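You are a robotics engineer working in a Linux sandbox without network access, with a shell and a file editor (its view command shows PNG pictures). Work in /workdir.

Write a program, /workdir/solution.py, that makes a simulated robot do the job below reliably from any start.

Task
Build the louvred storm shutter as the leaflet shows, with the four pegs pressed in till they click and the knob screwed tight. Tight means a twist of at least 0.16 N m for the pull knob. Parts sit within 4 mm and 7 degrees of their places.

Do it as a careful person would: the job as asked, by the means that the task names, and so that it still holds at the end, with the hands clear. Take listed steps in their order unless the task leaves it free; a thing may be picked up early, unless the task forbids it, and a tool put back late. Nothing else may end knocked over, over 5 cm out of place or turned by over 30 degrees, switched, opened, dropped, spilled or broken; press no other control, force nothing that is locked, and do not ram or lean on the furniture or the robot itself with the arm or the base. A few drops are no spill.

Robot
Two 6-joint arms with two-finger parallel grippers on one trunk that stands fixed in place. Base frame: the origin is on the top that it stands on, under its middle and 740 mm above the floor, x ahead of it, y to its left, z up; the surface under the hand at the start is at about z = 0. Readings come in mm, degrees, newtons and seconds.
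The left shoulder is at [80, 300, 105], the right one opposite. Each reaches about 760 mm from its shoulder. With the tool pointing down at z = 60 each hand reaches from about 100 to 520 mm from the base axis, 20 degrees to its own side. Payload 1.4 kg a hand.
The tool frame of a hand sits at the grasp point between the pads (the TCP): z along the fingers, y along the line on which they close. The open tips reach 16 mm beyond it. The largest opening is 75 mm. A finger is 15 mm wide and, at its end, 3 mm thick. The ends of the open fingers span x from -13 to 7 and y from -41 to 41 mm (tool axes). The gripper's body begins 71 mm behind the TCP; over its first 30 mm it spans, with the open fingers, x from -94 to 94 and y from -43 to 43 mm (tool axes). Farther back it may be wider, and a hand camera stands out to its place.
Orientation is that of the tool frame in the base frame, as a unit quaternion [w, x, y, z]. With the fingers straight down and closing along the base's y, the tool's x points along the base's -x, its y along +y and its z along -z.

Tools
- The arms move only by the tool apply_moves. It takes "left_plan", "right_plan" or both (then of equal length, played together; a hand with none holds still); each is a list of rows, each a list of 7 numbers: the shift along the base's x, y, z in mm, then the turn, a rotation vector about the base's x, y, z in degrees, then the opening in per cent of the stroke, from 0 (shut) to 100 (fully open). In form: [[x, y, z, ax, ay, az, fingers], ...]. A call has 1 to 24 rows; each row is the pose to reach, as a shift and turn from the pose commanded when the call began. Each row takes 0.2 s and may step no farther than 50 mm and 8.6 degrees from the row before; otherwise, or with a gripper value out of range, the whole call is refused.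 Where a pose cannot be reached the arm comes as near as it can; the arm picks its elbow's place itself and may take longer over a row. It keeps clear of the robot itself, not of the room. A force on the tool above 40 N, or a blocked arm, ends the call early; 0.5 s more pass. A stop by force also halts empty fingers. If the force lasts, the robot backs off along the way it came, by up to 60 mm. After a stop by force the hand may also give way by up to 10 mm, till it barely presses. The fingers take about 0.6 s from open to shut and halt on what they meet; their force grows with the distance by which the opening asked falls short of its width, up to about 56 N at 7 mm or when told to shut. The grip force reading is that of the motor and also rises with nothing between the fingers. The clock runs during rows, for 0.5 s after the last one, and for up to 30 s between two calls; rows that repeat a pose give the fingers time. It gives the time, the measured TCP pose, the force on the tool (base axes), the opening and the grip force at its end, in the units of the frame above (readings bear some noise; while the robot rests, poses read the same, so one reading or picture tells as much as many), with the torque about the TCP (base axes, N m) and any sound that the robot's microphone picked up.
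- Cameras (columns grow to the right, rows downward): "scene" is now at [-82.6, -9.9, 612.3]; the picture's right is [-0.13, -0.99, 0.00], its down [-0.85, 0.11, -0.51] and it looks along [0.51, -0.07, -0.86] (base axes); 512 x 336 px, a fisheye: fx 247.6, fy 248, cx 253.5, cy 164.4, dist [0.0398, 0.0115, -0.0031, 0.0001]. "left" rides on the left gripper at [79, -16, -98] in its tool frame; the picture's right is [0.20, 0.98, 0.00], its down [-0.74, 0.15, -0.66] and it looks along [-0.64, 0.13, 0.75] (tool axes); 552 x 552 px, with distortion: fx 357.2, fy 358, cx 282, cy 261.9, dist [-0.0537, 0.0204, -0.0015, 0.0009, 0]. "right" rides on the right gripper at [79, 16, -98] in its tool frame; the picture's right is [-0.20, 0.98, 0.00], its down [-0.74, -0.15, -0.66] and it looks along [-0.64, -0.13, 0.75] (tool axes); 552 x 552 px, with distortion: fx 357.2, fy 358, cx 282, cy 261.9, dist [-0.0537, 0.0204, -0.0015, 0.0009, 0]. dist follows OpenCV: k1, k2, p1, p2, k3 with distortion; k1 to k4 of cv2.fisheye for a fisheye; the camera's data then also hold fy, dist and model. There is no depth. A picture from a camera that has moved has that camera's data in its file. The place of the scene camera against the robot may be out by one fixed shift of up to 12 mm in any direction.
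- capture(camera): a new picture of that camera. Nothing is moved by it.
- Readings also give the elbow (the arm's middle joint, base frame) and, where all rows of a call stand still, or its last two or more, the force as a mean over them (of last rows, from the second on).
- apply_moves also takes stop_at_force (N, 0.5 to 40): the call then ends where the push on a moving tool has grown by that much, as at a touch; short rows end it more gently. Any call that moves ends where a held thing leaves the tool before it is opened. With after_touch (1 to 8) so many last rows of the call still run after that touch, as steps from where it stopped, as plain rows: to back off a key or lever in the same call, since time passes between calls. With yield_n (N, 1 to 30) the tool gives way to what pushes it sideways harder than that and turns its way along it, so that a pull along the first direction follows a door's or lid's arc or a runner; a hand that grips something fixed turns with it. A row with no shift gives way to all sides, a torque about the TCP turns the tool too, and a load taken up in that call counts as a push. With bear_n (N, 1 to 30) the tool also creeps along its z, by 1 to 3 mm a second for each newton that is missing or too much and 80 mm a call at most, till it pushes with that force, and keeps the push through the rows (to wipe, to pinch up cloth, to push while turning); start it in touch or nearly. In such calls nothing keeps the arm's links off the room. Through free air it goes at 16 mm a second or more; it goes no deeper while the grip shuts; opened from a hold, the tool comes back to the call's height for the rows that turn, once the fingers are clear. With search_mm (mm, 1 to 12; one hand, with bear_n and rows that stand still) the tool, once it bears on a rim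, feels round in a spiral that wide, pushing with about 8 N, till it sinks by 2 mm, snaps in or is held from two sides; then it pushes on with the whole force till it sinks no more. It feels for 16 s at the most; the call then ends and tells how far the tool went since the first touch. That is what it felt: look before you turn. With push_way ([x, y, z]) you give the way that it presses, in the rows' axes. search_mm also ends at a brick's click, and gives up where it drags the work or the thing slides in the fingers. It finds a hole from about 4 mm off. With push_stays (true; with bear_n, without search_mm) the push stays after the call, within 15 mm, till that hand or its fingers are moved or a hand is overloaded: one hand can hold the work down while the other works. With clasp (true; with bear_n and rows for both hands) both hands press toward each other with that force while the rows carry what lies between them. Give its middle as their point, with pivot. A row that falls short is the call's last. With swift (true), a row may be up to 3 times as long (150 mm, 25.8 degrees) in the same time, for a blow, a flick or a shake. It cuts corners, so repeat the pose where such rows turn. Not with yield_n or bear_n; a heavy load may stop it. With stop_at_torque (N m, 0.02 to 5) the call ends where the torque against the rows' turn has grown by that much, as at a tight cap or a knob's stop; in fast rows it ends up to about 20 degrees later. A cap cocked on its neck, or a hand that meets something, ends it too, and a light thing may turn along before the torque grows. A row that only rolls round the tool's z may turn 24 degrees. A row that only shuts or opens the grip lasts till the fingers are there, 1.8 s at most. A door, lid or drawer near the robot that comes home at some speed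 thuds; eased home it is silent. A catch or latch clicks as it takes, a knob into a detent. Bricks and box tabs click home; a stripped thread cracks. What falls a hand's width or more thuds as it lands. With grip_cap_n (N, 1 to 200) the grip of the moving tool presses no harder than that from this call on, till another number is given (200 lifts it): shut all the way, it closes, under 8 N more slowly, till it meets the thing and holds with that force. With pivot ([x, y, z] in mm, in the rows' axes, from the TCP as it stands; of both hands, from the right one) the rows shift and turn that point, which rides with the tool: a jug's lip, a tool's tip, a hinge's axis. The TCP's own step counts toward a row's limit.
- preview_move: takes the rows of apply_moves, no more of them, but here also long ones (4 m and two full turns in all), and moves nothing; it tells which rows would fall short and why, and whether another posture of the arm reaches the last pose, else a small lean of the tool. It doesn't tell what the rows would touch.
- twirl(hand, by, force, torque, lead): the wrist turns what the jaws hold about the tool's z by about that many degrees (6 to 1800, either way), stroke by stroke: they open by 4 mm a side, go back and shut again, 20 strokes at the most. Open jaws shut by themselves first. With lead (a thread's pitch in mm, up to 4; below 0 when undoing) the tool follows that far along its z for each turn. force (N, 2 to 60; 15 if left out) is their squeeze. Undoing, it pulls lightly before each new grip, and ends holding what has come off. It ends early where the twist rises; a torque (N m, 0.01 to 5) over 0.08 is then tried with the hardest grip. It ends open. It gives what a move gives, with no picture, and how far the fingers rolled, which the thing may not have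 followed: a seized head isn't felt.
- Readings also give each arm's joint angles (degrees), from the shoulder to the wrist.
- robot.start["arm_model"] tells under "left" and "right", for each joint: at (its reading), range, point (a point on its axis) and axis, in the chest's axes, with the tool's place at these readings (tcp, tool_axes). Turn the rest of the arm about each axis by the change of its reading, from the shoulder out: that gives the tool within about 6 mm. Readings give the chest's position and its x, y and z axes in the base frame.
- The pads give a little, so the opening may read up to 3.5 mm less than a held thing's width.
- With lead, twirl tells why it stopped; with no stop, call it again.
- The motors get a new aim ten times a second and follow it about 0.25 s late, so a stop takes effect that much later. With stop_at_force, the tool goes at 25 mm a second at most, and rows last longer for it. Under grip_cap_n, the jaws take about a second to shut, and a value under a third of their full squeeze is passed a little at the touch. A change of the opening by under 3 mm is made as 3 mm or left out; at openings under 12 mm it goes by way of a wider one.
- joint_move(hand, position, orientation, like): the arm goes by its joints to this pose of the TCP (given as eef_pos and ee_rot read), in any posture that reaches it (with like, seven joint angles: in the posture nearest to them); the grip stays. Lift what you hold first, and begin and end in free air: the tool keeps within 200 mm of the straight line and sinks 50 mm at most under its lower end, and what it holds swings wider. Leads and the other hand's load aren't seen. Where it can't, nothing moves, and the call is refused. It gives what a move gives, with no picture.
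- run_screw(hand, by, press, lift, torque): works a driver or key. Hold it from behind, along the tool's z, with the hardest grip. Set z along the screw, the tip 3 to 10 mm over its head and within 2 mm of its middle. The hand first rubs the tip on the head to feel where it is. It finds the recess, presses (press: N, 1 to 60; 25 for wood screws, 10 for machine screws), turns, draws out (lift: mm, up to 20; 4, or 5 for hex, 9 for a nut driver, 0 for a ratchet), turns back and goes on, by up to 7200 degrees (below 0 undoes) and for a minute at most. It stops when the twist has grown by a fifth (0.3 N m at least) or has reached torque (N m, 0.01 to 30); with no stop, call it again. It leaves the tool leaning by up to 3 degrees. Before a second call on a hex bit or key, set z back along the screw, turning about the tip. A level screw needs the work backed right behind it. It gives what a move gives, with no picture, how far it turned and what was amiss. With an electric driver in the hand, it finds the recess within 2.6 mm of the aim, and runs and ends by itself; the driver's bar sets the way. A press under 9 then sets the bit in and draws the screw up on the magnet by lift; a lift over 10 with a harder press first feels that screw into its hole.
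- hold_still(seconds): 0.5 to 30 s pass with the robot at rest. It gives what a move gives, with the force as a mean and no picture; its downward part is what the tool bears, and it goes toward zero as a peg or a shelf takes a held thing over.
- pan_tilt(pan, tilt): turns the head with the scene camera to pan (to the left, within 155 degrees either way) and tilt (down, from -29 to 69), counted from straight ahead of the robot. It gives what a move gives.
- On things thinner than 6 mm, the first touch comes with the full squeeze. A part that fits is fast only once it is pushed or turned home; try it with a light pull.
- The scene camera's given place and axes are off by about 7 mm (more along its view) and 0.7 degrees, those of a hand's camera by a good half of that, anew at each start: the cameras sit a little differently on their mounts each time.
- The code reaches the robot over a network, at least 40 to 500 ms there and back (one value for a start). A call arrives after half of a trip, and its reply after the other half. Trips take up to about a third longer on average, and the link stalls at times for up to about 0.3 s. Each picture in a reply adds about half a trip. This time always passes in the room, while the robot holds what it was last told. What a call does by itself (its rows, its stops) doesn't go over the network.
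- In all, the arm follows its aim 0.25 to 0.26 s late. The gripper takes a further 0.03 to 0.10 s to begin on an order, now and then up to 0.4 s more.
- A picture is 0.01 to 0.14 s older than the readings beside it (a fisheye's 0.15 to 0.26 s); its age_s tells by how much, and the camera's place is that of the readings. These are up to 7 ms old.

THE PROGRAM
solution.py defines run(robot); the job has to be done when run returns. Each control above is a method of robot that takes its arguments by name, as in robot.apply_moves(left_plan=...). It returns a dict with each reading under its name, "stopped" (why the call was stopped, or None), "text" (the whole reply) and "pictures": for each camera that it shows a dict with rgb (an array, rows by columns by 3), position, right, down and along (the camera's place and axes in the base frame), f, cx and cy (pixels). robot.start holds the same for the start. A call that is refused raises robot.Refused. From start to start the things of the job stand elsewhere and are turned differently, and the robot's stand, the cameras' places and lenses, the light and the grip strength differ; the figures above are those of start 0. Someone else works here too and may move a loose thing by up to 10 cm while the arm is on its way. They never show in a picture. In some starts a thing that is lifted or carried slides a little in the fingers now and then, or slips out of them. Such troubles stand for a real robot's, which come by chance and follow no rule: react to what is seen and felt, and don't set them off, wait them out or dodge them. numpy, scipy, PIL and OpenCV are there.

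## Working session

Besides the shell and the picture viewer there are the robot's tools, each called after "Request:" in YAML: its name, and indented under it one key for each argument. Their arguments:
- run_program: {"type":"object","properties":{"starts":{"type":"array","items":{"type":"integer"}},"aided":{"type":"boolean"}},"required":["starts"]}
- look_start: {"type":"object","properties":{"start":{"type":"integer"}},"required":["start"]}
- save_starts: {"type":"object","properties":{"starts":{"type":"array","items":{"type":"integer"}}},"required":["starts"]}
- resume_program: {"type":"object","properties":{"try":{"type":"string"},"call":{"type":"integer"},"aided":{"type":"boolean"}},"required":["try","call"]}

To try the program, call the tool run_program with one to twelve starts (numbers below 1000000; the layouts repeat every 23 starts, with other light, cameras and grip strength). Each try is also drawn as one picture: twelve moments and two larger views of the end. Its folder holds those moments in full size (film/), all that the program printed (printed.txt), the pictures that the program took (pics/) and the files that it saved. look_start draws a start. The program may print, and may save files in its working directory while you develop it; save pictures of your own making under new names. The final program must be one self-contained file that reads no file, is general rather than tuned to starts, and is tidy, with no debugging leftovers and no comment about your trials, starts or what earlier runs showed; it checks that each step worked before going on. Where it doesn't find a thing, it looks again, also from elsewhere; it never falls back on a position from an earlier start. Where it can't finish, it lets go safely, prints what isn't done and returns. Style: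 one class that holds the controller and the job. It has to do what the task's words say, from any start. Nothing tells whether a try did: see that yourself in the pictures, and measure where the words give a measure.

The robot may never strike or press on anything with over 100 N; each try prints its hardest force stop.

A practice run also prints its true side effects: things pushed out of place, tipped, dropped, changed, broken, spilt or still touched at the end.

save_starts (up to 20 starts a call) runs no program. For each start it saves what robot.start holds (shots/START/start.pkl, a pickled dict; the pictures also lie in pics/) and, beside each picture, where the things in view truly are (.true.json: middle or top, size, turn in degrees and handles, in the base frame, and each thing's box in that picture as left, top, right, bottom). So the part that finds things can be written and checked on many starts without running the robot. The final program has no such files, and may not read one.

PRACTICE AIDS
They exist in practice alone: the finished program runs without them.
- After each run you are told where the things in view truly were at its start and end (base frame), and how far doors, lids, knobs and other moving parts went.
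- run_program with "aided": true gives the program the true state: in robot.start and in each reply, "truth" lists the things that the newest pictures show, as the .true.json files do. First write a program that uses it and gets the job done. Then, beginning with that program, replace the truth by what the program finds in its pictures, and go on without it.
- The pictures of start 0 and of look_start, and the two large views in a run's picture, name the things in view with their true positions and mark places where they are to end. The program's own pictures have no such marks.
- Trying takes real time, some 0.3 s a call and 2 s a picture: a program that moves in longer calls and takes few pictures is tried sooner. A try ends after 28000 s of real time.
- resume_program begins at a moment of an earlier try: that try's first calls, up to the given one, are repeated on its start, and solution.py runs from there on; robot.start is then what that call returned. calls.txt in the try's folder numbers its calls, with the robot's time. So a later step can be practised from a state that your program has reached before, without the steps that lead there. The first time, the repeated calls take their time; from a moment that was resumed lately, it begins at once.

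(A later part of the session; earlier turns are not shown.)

```bash
cd /workdir/dev; wc -l p*.py dbg.py; cat p5_motion.py
```

```text
   212 p1_geom.py
   257 p2_old.py
   285 p2_vision.py
   141 p3_things.py
   191 p4_arm.py
   275 p5_motion.py
   360 p6_seeing.py
   278 p7_job.py
   343 p8_build.py
   126 dbg.py
  2468 total


# ---------------------------------------------------------------- the controller and the job

class Setback(Exception):
    """A step did not work out; the job takes stock and has another go."""


class Place:
    """Where a part is taken or let go, with its equivalent poses there."""

    def __init__(self, kind, pose):
        if kind.round and abs(pose[2, 2]) < 0.9:
            lying = min(kind.rests, key=lambda rest: abs(rest[2, 2]))
            pose = pose_of(pose[:3, 3], Z, unit(pose[:3, 2] * [1, 1, 0]) * lying[2, 0] + lying[2, 2] * Z)
        elif kind.round:
            pose = pose_of(pose[:3, 3], X, pose[2, 2] * Z)
        self.kind, self.pose, self.poses = kind, pose, pose @ kind.turns

    def away(self, T):
        """The shift by which a tool at T lifts the part away: out of a slot or hole, or else backwards too."""
        if self.kind is SLAT:
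            return 60 * steepest(T)
        return 40 * Z if self.pose[2, 3] > COMB_TOP else 30 * (Z - T[:3, 2])


class Seat(Place):
    """Where a part belongs (home); it is let go so many millimetres short of that."""

    def __init__(self, name, kind, home, up, short, lift):
        super().__init__(kind, shift(up * short) @ home)
        self.name, self.home, self.up, self.lift, self.part, self.done = name, home, up, lift, None, False

    def away(self, T):
        return self.up * self.lift

    def misfit(self):
        """The step from home to where its part is, in the axes of the part."""
        pose = max(inverse(self.home) @ self.part.pose @ self.kind.turns, key=np.trace)
        step = gap(np.eye(4), pose)
        return step * [1, 1, 1, 1, 1, not self.kind.round]


class ShutterBuilder:
    """Finds the parts, moves the arms and builds the shutter."""

    def __init__(self, robot):
        self.robot, self.random = robot, np.random.default_rng(0)
        self.arms = [Arm(hand) for hand in HANDS]
        self.things, self.seats, self.guard = [Thing(TRUNK, np.eye(4))], [], Room(None, [Thing(GUARDED, np.eye(4))])
        self.frame, self.bench = None, np.ones(MAP.shape[:2], bool)
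        self.balances, self.grippers, self.slots, self.lost = {}, {}, [], set()
        self.outlooks, self.mirages = itertools.cycle([(0, 0), (-20, -55), (15, 0), (0, -55), (-20, 0)]), []
        self.scene_error, self.clicked = 0.0, False
        self.take_readings(robot.start)

    # ------------------------------------------------------------ moving

    def take_readings(self, reply):
        for arm in self.arms:
            arm.read(np.delete(reply[arm.hand + "_joint angles"], 2), reply[arm.hand + "_width"])
        self.clicked |= "snap" in reply["text"] or "click" in reply["text"]
        return reply

    def other(self, arm):
        return self.arms[arm is self.arms[0]]

    def reset_aim(self, arm):
        """Makes the arm's command known exactly, by sending it to where it is."""
        arm.aim = forward(arm.hand, arm.q + arm.lag(arm.q, np.zeros(6)))
        x, y, z, w = Rotation.from_matrix(arm.aim[:3, :3]).as_quat().tolist()
        try:
            self.take_readings(self.robot.joint_move(hand=arm.hand, position=arm.aim[:3, 3].tolist(),
                                                     orientation=[w, x, y, z], like=np.insert(arm.q, 2, 0).tolist()))
            arm.aim_known = True
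        except self.robot.Refused:
            pass

    def play(self, arm, aims, **options):
        """Commands these joint angles, one set a row, and gives the last reply."""
        poses = [forward(arm.hand, q) for q in aims]
        while poses:
            steps = [gap(arm.aim, T) for T in poses[:24]]
            steps = list(itertools.takewhile(lambda step: length(step[3:]) < 110, steps))
            rows = [[*step.tolist(), arm.opening / 0.75] for step in steps]
            reply = self.take_readings(self.robot.apply_moves(**{arm.hand + "_plan": rows}, **options))
            arm.aim, poses = poses[len(rows) - 1], poses[len(rows):]
            if reply["stopped"] or "out of reach" in reply["text"]:
                for each in self.arms if reply["stopped"] else [arm]:
                    each.aim, each.aim_known = forward(each.hand, each.q), False
                arm.barred.append(arm.q)
                raise Setback(f"the {arm.hand} arm was stopped: {reply['stopped'] or 'out of reach'}")
        return reply

    def sweep(self, arm, aims, pace=1.0, **options):
        """Eases the command along these joint angles; at pace 1 the rows are as long as they may be."""
        aims = [joints_for(arm.hand, arm.aim), *aims]
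        fine = np.vstack([aims[0]] + [np.linspace(a, b, int(np.abs(b - a).max() / 2) + 2)[1:]
                                      for a, b in zip(aims, aims[1:])])
        poses = [forward(arm.hand, q) for q in fine]
        sizes = [max(length(step[:3]) / 44, length(step[3:]) / 7) for step in map(gap, poses, poses[1:])]
        progress = np.cumsum([0, *np.maximum(sizes, np.abs(np.diff(fine, axis=0)).max(1) / 9) + 1e-6])
        t = np.linspace(0, 1, math.ceil(1.5 * progress[-1] / pace) + 1)[1:]
        at = progress[-1] * np.append(t * t * (3 - 2 * t), 1)
        return self.play(arm, np.column_stack([np.interp(at, progress, column) for column in fine.T]), **options)

    def follow(self, arm, path, pace=1.0, free=True):
        """Takes the joints through the path, each commanded ahead by its friction; a slow move takes that up first."""
        aims, last = [], arm.q
        lead = joints_for(arm.hand, arm.aim) - arm.q
        for q in path:
            moving = np.abs(q - last) > 0.07
            arm.way = np.where(moving, np.sign(q - last), arm.way)
            lead = np.where(moving, arm.lag(q, arm.way), lead)
            if pace < 0.35 and not aims:
                aims.append(last + lead)
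            last = np.where(moving, q, last)
            aims.append(last + lead)
        reply = self.sweep(arm, aims, pace)
        if free and arm.aim_known:
            arm.learn_lag(path[-1], moving)
        return reply

    def glide(self, arm, goal, pace=0.3, free=True):
        """Takes the tool along a straight line."""
        start = arm.pose()
        step = gap(start, goal)
        count = math.ceil(max(length(step[:3]) / 4, length(step[3:]) / 1.5, 1))
        path = [arm.joints(nudged(start, step * (n + 1) / count)) for n in range(count)]
        if min(map(joint_room, path)) < min(1.0, joint_room(arm.q) - 1):
            raise Setback(f"the {arm.hand} arm cannot reach")
        return self.follow(arm, path, pace, free)

    def rise(self, arm, step):
        self.glide(arm, shift(step) @ arm.pose(), 0.4, free=False)

    def settle(self, arm, goal, tolerance=0.8):
        """Brings the tool to within so many millimetres of the goal, or as near as the joints' friction lets it."""
        for count in range(10):
            step = gap(arm.pose(), goal)
            if max(length(step[:3]), 3 * length(step[3:])) < tolerance + 0.04 * count ** 2:
                return
            self.glide(arm, goal, 0.5)

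    def grip(self, arm, opening, **options):
        """Sets the fingers' opening (mm), with the joints' commands slack so that the arm stays put."""
        arm.opening = opening
        self.play(arm, [arm.q + arm.lag(arm.q, np.zeros(6))] * 4, **options)

    # ------------------------------------------------------------ finding ways

    def room(self, arm, without=(), margin=None):
        """What the arm has to mind; the other arm counts only if a margin round it is given."""
        other, without = self.other(arm), [*without, *(each.load for each in self.arms)]
        balls = None if margin is None else other.balls(other.q, other.width, other.cargo())
        return Room(arm, [thing for thing in self.things if thing not in without], balls, margin)

    def balks(self, arm, path, opening):
        """For each leg of a path: whether the robot would hold the arm back there, to keep clear of itself."""
        rows, count = [[0.0] * 7], 24 // len(path)
        for a, b in zip([arm.q, *path], path):
            for q in np.linspace(a, b, count + 1)[1:]:
                step = gap(arm.aim, forward(arm.hand, q + arm.lag(q, np.sign(b - a))))
                rotvec = min(step[3:], step[3:] - 360 * unit(step[3:]), key=lambda v: length(v - rows[-1][3:6]))
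                rows.append([*step[:3].tolist(), *rotvec.tolist(), opening / 0.75])
        try:
            text = self.robot.preview_move(**{arm.hand + "_plan": rows[1:]})["text"]
        except self.robot.Refused:
            text = ""
        short = re.search(r"short: row ([\d, ]+).*would meet", text)
        return np.isin(range(len(path)), [(int(row) - 1) // count for row in short[1].split(",")] if short else [])

    def route(self, arm, goal, room, berth=30):
        """Joint angles that lead to the goal, so many millimetres clear of everything on the way; or None."""
        width, load, ends = arm.opening if not arm.load else arm.width, arm.cargo(), (arm.q, goal)
        tight = [(forward(arm.hand, q)[:3, 3], room.clearance(q, width, load)) for q in ends]
        weights = np.array([1.0, 1.0, 0.8, 0.45, 0.4, 0.3])

        def clear(a, b):
            for q in np.linspace(a, b, int(np.abs((b - a) * weights).sum() / 2.5) + 2)[1:]:
                place = forward(arm.hand, q)[:3, 3]
                if joint_room(q) < min(4, joint_room(a), joint_room(b)) - 0.5:
                    return False
                eased = [(length(place - end), end[2], clearance) for end, clearance in tight]
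                if place[2] < min(110, *(z + 0.3 * far - 6 for far, z, _ in eased)):
                    return False
                if room.clearance(q, width, load) < min(berth, *(gap + 0.15 * far - 4 for far, _, gap in eased)):
                    return False
            return True

        nodes = [*ends] + [q - np.array(lift) for q in ends
                           for lift in ([0, 7, 0, 0, 0, 0], [0, 18, 0, -8, 0, 0], [0, 35, -8, -20, 0, 0])]
        nodes += [np.array([q[0], *fold, 90, roll]) for q in ends for fold in FOLDS for roll in (arm.q[5], goal[5])]
        nodes += arm.trail[-6:]
        for _ in range(900 // berth):
            nodes.append(arm.q + (goal - arm.q) * self.random.uniform(size=6)
                         + self.random.normal([0, -20, 0, 0, 0, 0], [15, 15, 20, 20, 20, 20]))
        nodes = np.array(nodes[:2] + [q for q in nodes[2:] if joint_room(q) > 4])
        costs = cdist(nodes * weights, nodes * weights) + 3
        for _ in range(6):
            path = cheapest_path(costs, lambda a, b: costs[a, b] if clear(nodes[a], nodes[b]) else math.inf, 300)
            if path is None:
                break
            barred = np.flatnonzero(self.balks(arm, nodes[path[1:]], width))
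            if not len(barred):
                return nodes[path[1:]]
            costs[path[barred[0]], path[barred[0] + 1]] = math.inf
        return None

    def travel(self, arm, goal, together=False):
        """Takes the arm to these joint angles; the other arm makes way unless the two work together."""
        if joint_room(goal) < 1:
            raise Setback(f"the {arm.hand} arm cannot reach")
        if not together:
            self.make_way(arm, np.linspace(arm.q, goal, 5))
        for margin, berth in ((12, 30), (12, 15)) if together else ((45, 30), (20, 30), (20, 15)):
            path = self.route(arm, goal, self.room(arm, margin=margin), berth)
            if path is not None:
                break
            if not together:
                self.make_way(arm, np.linspace(arm.q, goal, 5), math.inf)
        else:
            raise Setback(f"the {arm.hand} arm finds no free way")
        arm.trail += [arm.q, *path[:-1]]
        self.follow(arm, path)
        if not arm.aim_known or np.abs(arm.q - goal).max() > 2:
            self.reset_aim(arm)
            self.follow(arm, [goal], 0.5)

    def make_way(self, arm, postures, near=130.0):
        """Folds the other arm out of the way if it is near this one in any of these postures."""
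        other, mine = self.other(arm), np.vstack([arm.balls(q, arm.width, arm.cargo()) for q in postures])

        def crowding(q):
            balls = other.balls(q, other.width, other.cargo())
            return np.exp(-(cdist(balls[:, :3], mine[:, :3]) - balls[:, 3:] - mine[:, 3]).min(1) / 30).sum()

        if between(mine, other.balls(other.q, other.width, other.cargo())) < near:
            goals = [np.array([azimuth, *FOLDS[0], 90, 0.0]) for azimuth in (0, -35, -70, 35)]
            for goal in sorted(goals, key=lambda q: crowding(q) + abs(q[0]) / 1000):
                path = self.route(other, goal, self.room(other, margin=30)) if crowding(goal) < 0.8 * crowding(other.q) else None
                if path is not None:
                    self.follow(other, path)
                    return

    def ease(self, arm, tools):
        """For an array of tool poses: how awkward they are by the joints' limits and the bench alone; inf if barred."""
        q = arm.joints(tools, rough=True)
        body = tool_balls(arm.hand, 30, np.eye(4))
        body = body[body[:, 2] < -50]
        height = (tools[..., 2, :3] @ body[:, :3].T + tools[..., 2, 3:] - body[:, 3]).min(-1)
        slack = np.where((height > 0) & (tools[..., 2, 2] < 0), joint_room(q), 0)
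        return np.where(slack > 4, 15 / np.maximum(slack, 1) + (q[..., 5] / 150) ** 2, np.inf)

    def effort(self, arm, room, T, aways, width):
        """How awkward it is to work at the tool pose T and to leave by these shifts; inf where it cannot be done."""
        tools = np.array([shift(away) @ T for away in (np.zeros(3), *aways)])
        awkward = self.ease(arm, tools).max()
        if awkward == math.inf:
            return math.inf
        postures = arm.joints(tools, rough=True)
        clearance = min(room.clearance(q, width) for q in postures)
        balls = np.vstack([tool_balls(arm.hand, width, forward(arm.hand, q)) for q in postures])
        guarded = (self.guard.distances(balls[:, :3]) - balls[:, 3]).min()
        if clearance < -2:
            return math.inf
        if guarded < 20 or postures[:, 2].max() > 130:
            above = np.array([postures[-1, 0], -20, 90, 70, 90, postures[-1, 5]])
            inward = shift(12 * unit((arm_base(arm.hand) - T[:3, 3]) * [1, 1, 0])) @ tools[1::-1]
            balks = self.balks(arm, [above, postures[-1], *postures, *arm.joints(inward, rough=True)], width)
            if balks[2:-2].any():
                return math.inf
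            awkward += 4 * balks[-2:].any()
        awkward += 2 / (1 + clearance) if clearance > 0 else 2 - 3 * clearance
        return awkward + max(12 - guarded, 0) / 4 + sum(6 * math.exp(-length(postures[0] - q) / 20) for q in arm.barred)
```

```bash
cd /workdir/dev; cat p8_build.py
```

```text
    # ------------------------------------------------------------ seating the parts

    def sight(self, arm):
        """Measures the load against the frame; gives whether the frame was made out."""
        picture = self.photograph(arm)
        if not self.see_load(arm, picture):
            raise Setback(f"the {arm.hand} camera does not make out the {arm.load.shape.name} in the hand")
        return self.see_frame(arm, picture) is not None

    def line_up(self, arm, goal, tolerance):
        """Brings the load to the goal by eye; a fine approach follows a coarse one, which has to show the frame."""
        seen = tolerance < 2
        for count in range(6):
            seen |= self.sight(arm)
            corners = arm.load.shape.corners
            miss = np.linalg.norm(apply(arm.load.pose, corners) - apply(goal, corners), axis=1).max()
            print('  miss', round(miss, 1), gap(arm.load.pose, goal))
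            self.settle(arm, goal @ inverse(arm.hold), min(max(tolerance / 2, 0.8), 2))
            if length(gap(arm.load.pose, goal)[:3]) > 10:
                break
            if seen and miss < tolerance + 0.4 * count:
                return
        raise Setback(f"the {arm.load.shape.name} does not line up")

    def lower(self, arm, goal, up, pace=0.25):
        """Takes the load to the goal, and gives by how much it stays short of it."""
        self.glide(arm, goal @ inverse(arm.hold), pace, free=False)
        print('  lowered', gap(goal, arm.load.pose))
        return (arm.load.pose[:3, 3] - goal[:3, 3]) @ up

    def deepest(self, arm, home, up, opening, least):
        """How far short of home the load has to be let go, for the fingers to open freely."""
        room = self.room(arm)
        return next((short for short in np.arange(least, 20, 0.5)
                     if room.clearance(arm.joints(shift(up * short) @ home @ inverse(arm.hold)), opening) > 1), 20)

    def leave(self, arm, seat, opening):
        """Lets the load go in its seat."""
        seat.part = arm.load
        self.let_go(arm, opening)

    def inspect(self, arm, seat, doubt, mm, degrees):
        """Measures the part in the seat, if need be from other sides; one that is too far off counts as loose."""
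        part = seat.part
        for view in range(4):
            if view:
                arm = self.face(part.bounds(), 200 if part.shape.round else 280) or arm
            picture = self.photograph(arm)
            self.see_frame(arm, picture)
            if self.measure(arm, picture, part, doubt + part.doubt(2.5 * view + 0.1)):
                off = seat.misfit()
                print('  seated', off)
                if (np.abs(off[:3]) < mm).all() and (np.abs(off[3:]) < degrees).all():
                    return
                if view:
                    break
        else:
            self.lose(part)
        seat.part = None
        raise Setback(f"the {part.shape.name} is not in its seat")

    def insert_slat(self, arm, seat, goal):
        """Dips one end of the slat between the rails and draws it against its rail, so that the other end clears."""
        slat, up = arm.load, seat.up
        home = seat.home @ inverse(seat.pose) @ goal
        under = -home[:3, 1] * np.sign(home[2, 1])

        def staged(end, short, ahead, lean, sink):
            return nudged(home, np.append(short * up + ahead * end + sink * under, lean * cross(up, end)))

        ends = np.outer([1, -1], home[:3, 0] * np.sign(inverse(arm.hold)[0, 3]))
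        end = min(ends, key=lambda end: self.ease(arm, staged(end, 72, -3, 5, 1) @ inverse(arm.hold)) - end @ ends[0] / 2)
        self.travel(arm, arm.joints(staged(end, 72, -3, 5, 1) @ inverse(arm.hold)))
        for _ in range(3):
            self.line_up(arm, staged(end, 68, -3, 5, 1), 6)
            for stage in ((56, -3, 5, 1), (56, 5.5, 5, 1), (46, 4, 0, 1.5), (30, 0.5, 0, 0.5)):
                self.lower(arm, staged(end, *stage), up, 0.2)
            self.sight(arm)
            shorts = (apply(slat.pose @ inverse(home), home[:3, 3] + 98 * ends) - home[:3, 3]) @ up
            print('  now', gap(home, slat.pose), shorts)
            if shorts.max() < 39:
                break
            self.lower(arm, staged(end, 68, 0, 0, 0), up)
        else:
            raise Setback("the slat does not go into its slots")
        self.lower(arm, shift(up * self.deepest(arm, home, up, 12, 8)) @ home, up)
        self.leave(arm, seat, 14)
        slat.pose = home
        self.rise(arm, 50 * up)
        self.inspect(arm, seat, spread(home, [0.7, 0.7, 2], [1, 1.5, 0.5]), [10, 4, 3.5], [12, 2.5, 3])

    def lay_strip(self, arm, seat, goal):
        """Sets the strip's near end down, draws it against the end rail, and then lowers the far end."""
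        strip, home = arm.load, seat.home @ inverse(seat.pose) @ goal
        near = home[:3, 0] * np.sign(inverse(arm.hold)[0, 3])
        inward = unit((self.frame.pose[:3, 3] - home[:3, 3]) * [1, 1, 0])
        heel = shift(home[:3, 3] + 147 * near - 6 * Z)

        def staged(rise, ahead, aside, lean):
            return shift(rise * Z + ahead * near + aside * inward) @ heel @ turn(cross(Z, near) * lean) @ inverse(heel) @ home

        self.travel(arm, arm.joints(staged(40, -5, 3, 3) @ inverse(arm.hold)))
        for _ in range(3):
            self.line_up(arm, staged(18, -5, 3, 3), 3)
            for stage in ((1.5, -5, 3, 3), (1.5, 4, 2.5, 3), (2, 3.5, 2.5, -0.7), (2, 2, 0.3, -0.7)):
                self.lower(arm, staged(*stage), Z, 0.15)
            self.sight(arm)
            ends = apply(strip.pose @ inverse(home), heel[:3, 3] - np.outer([0, 294], near))
            print('  now', gap(home, strip.pose), ends[:, 2])
            if (ends[:, 2] < [RAIL_TOP - 2, RAIL_TOP - 3.5]).all():
                break
            self.lower(arm, staged(18, 0, 3, 3), Z)
        else:
            raise Setback("the cover strip does not go down between the rails")
        self.leave(arm, seat, 28)
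        strip.pose = home
        self.glide(arm, shift(45 * Z + 25 * near) @ arm.pose(), 0.5)
        self.inspect(arm, seat, spread(home, [2, 2, 0.5], [0.5, 0.2, 0.5]), [3, 4, 2.5], 4)

    def strip_offset(self, arm, home):
        """By how much the strip's hole lies beside the frame's hole under this peg."""
        strip = min(self.all_of(STRIP), key=lambda strip: length(strip.pose[:3, 3] - home[:3, 3]))
        self.measure(arm, self.photograph(arm), strip, spread(strip.pose, [0.7, 0.7, 0.2], [0.2, 0.05, 0.2]))
        holes = apply(strip.pose, np.outer([-136.2, 136.2], X))
        return min((holes - home[:3, 3]) * [1, 1, 0], key=length)

    def start_peg(self, arm, seat, goal):
        """Feeds the peg through the strip's hole, pecking round if need be, and stands it in the frame's."""
        peg, home = arm.load, seat.home @ inverse(seat.pose) @ goal
        self.travel(arm, arm.joints(shift(Z * 60) @ home @ inverse(arm.hold)))
        self.line_up(arm, shift(Z * 42) @ home, 8)
        self.clicked = False
        offset, across = self.strip_offset(arm, home), arm.pose()[:3, 1] * [1, 1, 0]
        print('  offset', offset)
        pecks = np.array([[0, 0], [2.3, 0], [-2.3, 0], [0, 2], [0, -2], [4.6, 0], [-4.6, 0]]) @ [cross(across, Z), across]
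        for peck in pecks:
            self.line_up(arm, shift(offset + peck + Z * 30) @ home, 1.2)
            if self.lower(arm, shift(offset + peck + Z * 15) @ home, Z, 0.08) < 7:
                break
            self.lower(arm, shift(offset + peck + Z * 28) @ home, Z)
        else:
            raise Setback("the peg does not find the strip's hole")
        short = self.deepest(arm, home, Z, 24, 8)
        for peck in pecks:
            self.settle(arm, shift(peck + Z * 16) @ home @ inverse(arm.hold), 0.8)
            self.lower(arm, shift(peck + Z * short) @ home, Z, 0.08)
            self.sight(arm)
            print('  in hole', short, gap(home, peg.pose))
            if peg.pose[2, 3] - home[2, 3] < max(PEG_STARTED, short + 1.5):
                break
        else:
            raise Setback("the peg does not find the frame's hole")
        self.leave(arm, seat, 28)
        peg.pose = shift(Z * 10) @ home
        self.glide(arm, shift(Z * 15) @ arm.pose() @ shift(-30 * Z), 0.4)
        self.inspect(arm, seat, spread(home, [2, 2, 3], 3), [5, 5, PEG_STARTED + 0.5], 10)

    def press_peg(self, seat):
        """Takes the peg's head from above and presses it straight down, harder and harder till it clicks."""
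        peg, options = seat.part, []
        for arm in self.arms:
            room = self.room(arm, [peg])
            for T in combined(seat.home, ROLLS, [grasp.pose for grasp in PEG_PRESSES]):
                effort = self.effort(arm, room, T, [35 * Z], 30)
                if effort < math.inf:
                    levers = (carried(seat.home[:3, 3] - T[:3, 3]) @ jacobian(arm.hand, arm.joints(T)))[2]
                    options.append((effort + 2 * np.abs(levers[3:]).sum() + angle(T[:3, 2], -Z) / 10, len(options), arm, T, levers))
        if not options:
            raise Setback("no hand can press the peg")
        arm, T, levers = min(options)[2:]
        print('  press with', arm.hand, min(options)[0], angle(T[:3, 2], -Z), levers)
        arm.opening = 30
        self.travel(arm, arm.joints(shift(40 * Z) @ T))
        picture = self.photograph(arm)
        self.see_frame(arm, picture)
        self.measure(arm, picture, peg, spread(peg.pose, [1, 1, 3], 2))
        print('  proud', seat.misfit()[2], gap(seat.home, peg.pose))
        self.glide(arm, shift(Z * seat.misfit()[2]) @ T)
        self.settle(arm, shift(Z * seat.misfit()[2]) @ T)
        self.grip(arm, 0)
        print('  width', arm.width)
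        for newtons in range(4, 29, 3):
            if self.clicked or not 12 < arm.width < 18:
                break
            q = arm.joints(shift(Z * (gap(T, arm.pose())[2] - 1)) @ T)
            lead = np.degrees(-newtons * np.degrees(levers) / 1000 / arm.STIFFNESS)
            reply = self.sweep(arm, [q + arm.lag(q, np.sign(lead) * (np.abs(lead) > 0.1)) + lead], 0.2)
            print('  press', newtons, gap(T, arm.pose()), reply[arm.hand + '_wrist_force'])
        self.grip(arm, 0)
        self.grip(arm, 30)
        self.glide(arm, shift(35 * Z) @ T, free=False)
        peg.pose = seat.home if self.clicked else peg.pose
        self.inspect(arm, seat, spread(seat.home, [1, 1, 2 if self.clicked else 5], 2), [5, 5, PEG_STARTED + 0.5], 10)
        if seat.misfit()[2] > 5 or not self.clicked:
            arm.barred.append(arm.joints(T))
            raise Setback("the peg has not clicked")

    def stroke(self, arm, seat):
        """The longest run of tool poses, 5 degrees apart, by which the arm can turn the knob on its stud."""
        upright = pose_of(seat.home[:3, 3] + KNOB_GRIP * Z, arm_base(arm.hand) - seat.home[:3, 3], -Z)
        tools, room = upright @ fan(Z, range(-150, 151, 5)), self.room(arm, self.all_of(KNOB))
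        free = [self.effort(arm, room, T, [6 * Z], 44) < math.inf for T in tools]
        runs = [[n for n, _ in run] for usable, run in itertools.groupby(enumerate(free), lambda each: each[1]) if usable]
        tools = tools[max(runs, key=len, default=[])]
        ends = np.flatnonzero(self.ease(arm, shift(35 * Z) @ tools) < math.inf)
        return tools[ends[0]:ends[-1] + 1] if len(ends) else tools[:0]

    def roll(self, arm, tools, height, free=False):
        """Takes the tool through these poses, raised by the height; gives the torque then felt about the vertical."""
        reply = self.follow(arm, [arm.joints(shift(height * Z) @ T) for T in tools], free=free)
        return abs(reply[arm.hand + "_torque"][2])

    def start_knob(self, arm, seat, goal):
        """Sets the knob on its stud, turns it back to find the thread, and then gives it a first turn."""
        knob, tools = arm.load, self.stroke(arm, seat)
        if len(tools) < 10:
            raise Setback("the hand has no room to turn the knob")
        first = int(np.argmin(self.ease(arm, shift(35 * Z) @ tools) - tools[:, :3, 0] @ self.frame.pose[:3, 1]))
        home = pose_of(seat.home[:3, 3], (tools[first] @ arm.hold)[:3, 0], Z)
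        self.make_way(arm, arm.joints(tools, rough=True))
        self.travel(arm, arm.joints(shift(Z * 35) @ home @ inverse(arm.hold)))
        self.line_up(arm, shift(Z * 25) @ home, 8)
        self.line_up(arm, shift(Z * 14) @ home, 1.2)
        for peck in 1.2 * np.array([0 * X, 0 * X, X, -X, Y, -Y]):
            self.settle(arm, shift(peck + Z * 11) @ home @ inverse(arm.hold), 0.6)
            self.lower(arm, shift(peck + Z * 3) @ home, Z, 0.08)
            self.sight(arm)
            print('  on stud', gap(home, knob.pose))
            if knob.pose[2, 3] - home[2, 3] < 7.5:
                break
        else:
            raise Setback("the knob does not find its stud")
        turns = tools @ inverse(tools[first]) @ home @ inverse(arm.hold)
        self.roll(arm, turns[first::-1], 4)
        self.roll(arm, turns, 3.5)
        self.leave(arm, seat, 44)
        knob.pose = shift(Z * 5.5) @ home
        self.glide(arm, shift(Z * 25) @ arm.pose())
        self.inspect(arm, seat, spread(home, [1, 1, 2], 2), [3, 3, 9], 8)

    def screw_knob(self, seat):
        """Runs the knob down with a light grip that slips at the end, then turns it firmly till it is tight."""
        knob = seat.part
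        arm, tools = max(((arm, self.stroke(arm, seat)) for arm in self.arms), key=lambda option: len(option[1]))
        if len(tools) < 10:
            raise Setback("no hand has room to turn the knob")
        arm.opening, before, friction, firm = 44, math.inf, 0.0, 0
        self.make_way(arm, arm.joints(tools, rough=True))
        self.travel(arm, arm.joints(shift(32 * Z) @ tools[0]))
        for _ in range(3600 // (5 * len(tools)) + 4):
            picture = self.photograph(arm)
            self.see_frame(arm, picture)
            if not self.measure(arm, picture, knob, spread(seat.home, [0.3, 0.3, 1], 0.5)):
                self.inspect(arm, seat, spread(seat.home, [1, 1, 2], 2), [3, 3, 9], 8)
                raise Setback("the knob is not to be made out on its stud")
            height = seat.misfit()[2]
            firm += firm > 0 or height < 2 and before - height < len(tools) / 180
            before = height
            self.settle(arm, shift(height * Z) @ tools[0], 2)
            self.grip(arm, 0, grip_cap_n=15 if not firm else 45 if firm < 3 else 200)
            for piece in np.array_split(np.arange(1, len(tools)), len(tools) // 3 if firm else 1):
                twist = self.roll(arm, tools[piece], height - 0.5) - friction
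                print('  twist', round(height, 2), firm, round(twist, 2), friction)
                if firm and twist > TIGHT:
                    break
            self.grip(arm, 44)
            felt = self.roll(arm, tools[piece[-1]::-1], height, free=True)
            friction = friction if firm else felt
            if firm and twist > TIGHT:
                self.glide(arm, shift(30 * Z) @ arm.pose())
                self.inspect(arm, seat, spread(seat.home, [1, 1, 1], 1), 3, 6)
                return
        raise Setback("the knob does not come tight")

    # ------------------------------------------------------------ the job

    def lay_out_seats(self):
        """The seats in the leaflet's order."""
        F, lean = self.frame.pose, turn(X * SLOT_LEAN)
        self.seats = [Seat(f"slat {n + 1}", SLAT, F @ shift([0, 102 - SLOT_PITCH * n, 23.9]) @ lean, (F @ lean)[:3, 2], 10, 62)
                      for n in range(SLAT.count)]
        self.seats += [Seat(f"cover strip {n + 1}", STRIP, F @ shift([x, 0, COMB_TOP + 6]) @ turn(Z * 90), Z, 5, 40)
                       for n, x in enumerate((89.25, -89.25))]
        self.seats += [Seat(f"peg {n + 1}", PEG, F @ shift(hole + 19.6 * Z), Z, 13, 45) for n, hole in enumerate(PEG_HOLES)]
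        self.seats += [Seat("knob", KNOB, F @ shift([0, 159, RAIL_TOP + 14.8]), Z, 5, 35)]

    def recover(self, afresh):
        """After a setback: notes a part that was lost, gets the hands out of harm's way and, if asked, empties them."""
        for arm in self.arms:
            if arm.load and arm.width < arm.grasp.width - 4.5:
                self.lose(arm.load)
                arm.load = None
            with contextlib.suppress(Setback):
                if arm.pose()[2, 3] < 100:
                    self.rise(arm, 50 * steepest(arm.pose()))
            with contextlib.suppress(Setback):
                if arm.load and afresh:
                    self.set_aside(arm)

    def fill(self, seat):
        if seat.part is None:
            insert = {SLAT: self.insert_slat, STRIP: self.lay_strip, PEG: self.start_peg, KNOB: self.start_knob}[seat.kind]
            arm, goal = self.fetch(seat)
            insert(arm, seat, goal)
        if seat.kind is PEG:
            self.press_peg(seat)
        if seat.kind is KNOB:
            self.screw_knob(seat)
        seat.done = True

    def persist(self, step, *arguments, tries=9):
        for count in range(1, tries + 1):
            try:
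                return step(*arguments)
            except Setback as setback:
                print('SETBACK', setback)
                self.recover(afresh=count % 3 == 0)
                if count == tries:
                    raise

    def prepare(self):
        for arm in self.arms:
            self.reset_aim(arm)
        self.persist(self.survey)
        self.lay_out_seats()
        for arm in self.arms:
            self.persist(self.calibrate, arm)

    def build(self):
        try:
            self.prepare()
            for last, seat in zip(self.seats[:1] + self.seats, self.seats):
                if seat.kind is not last.kind:
                    self.persist(self.survey)
                if not seat.done:
                    self.persist(self.fill, seat)
            print("The shutter is built.")
        except Setback as setback:
            print(f"Not done, as {setback}:", ", ".join(seat.name for seat in self.seats if not seat.done) or "all steps")
        for arm in self.arms:
            with contextlib.suppress(Setback):
                self.persist(self.travel, arm, RAISED, tries=3)
```

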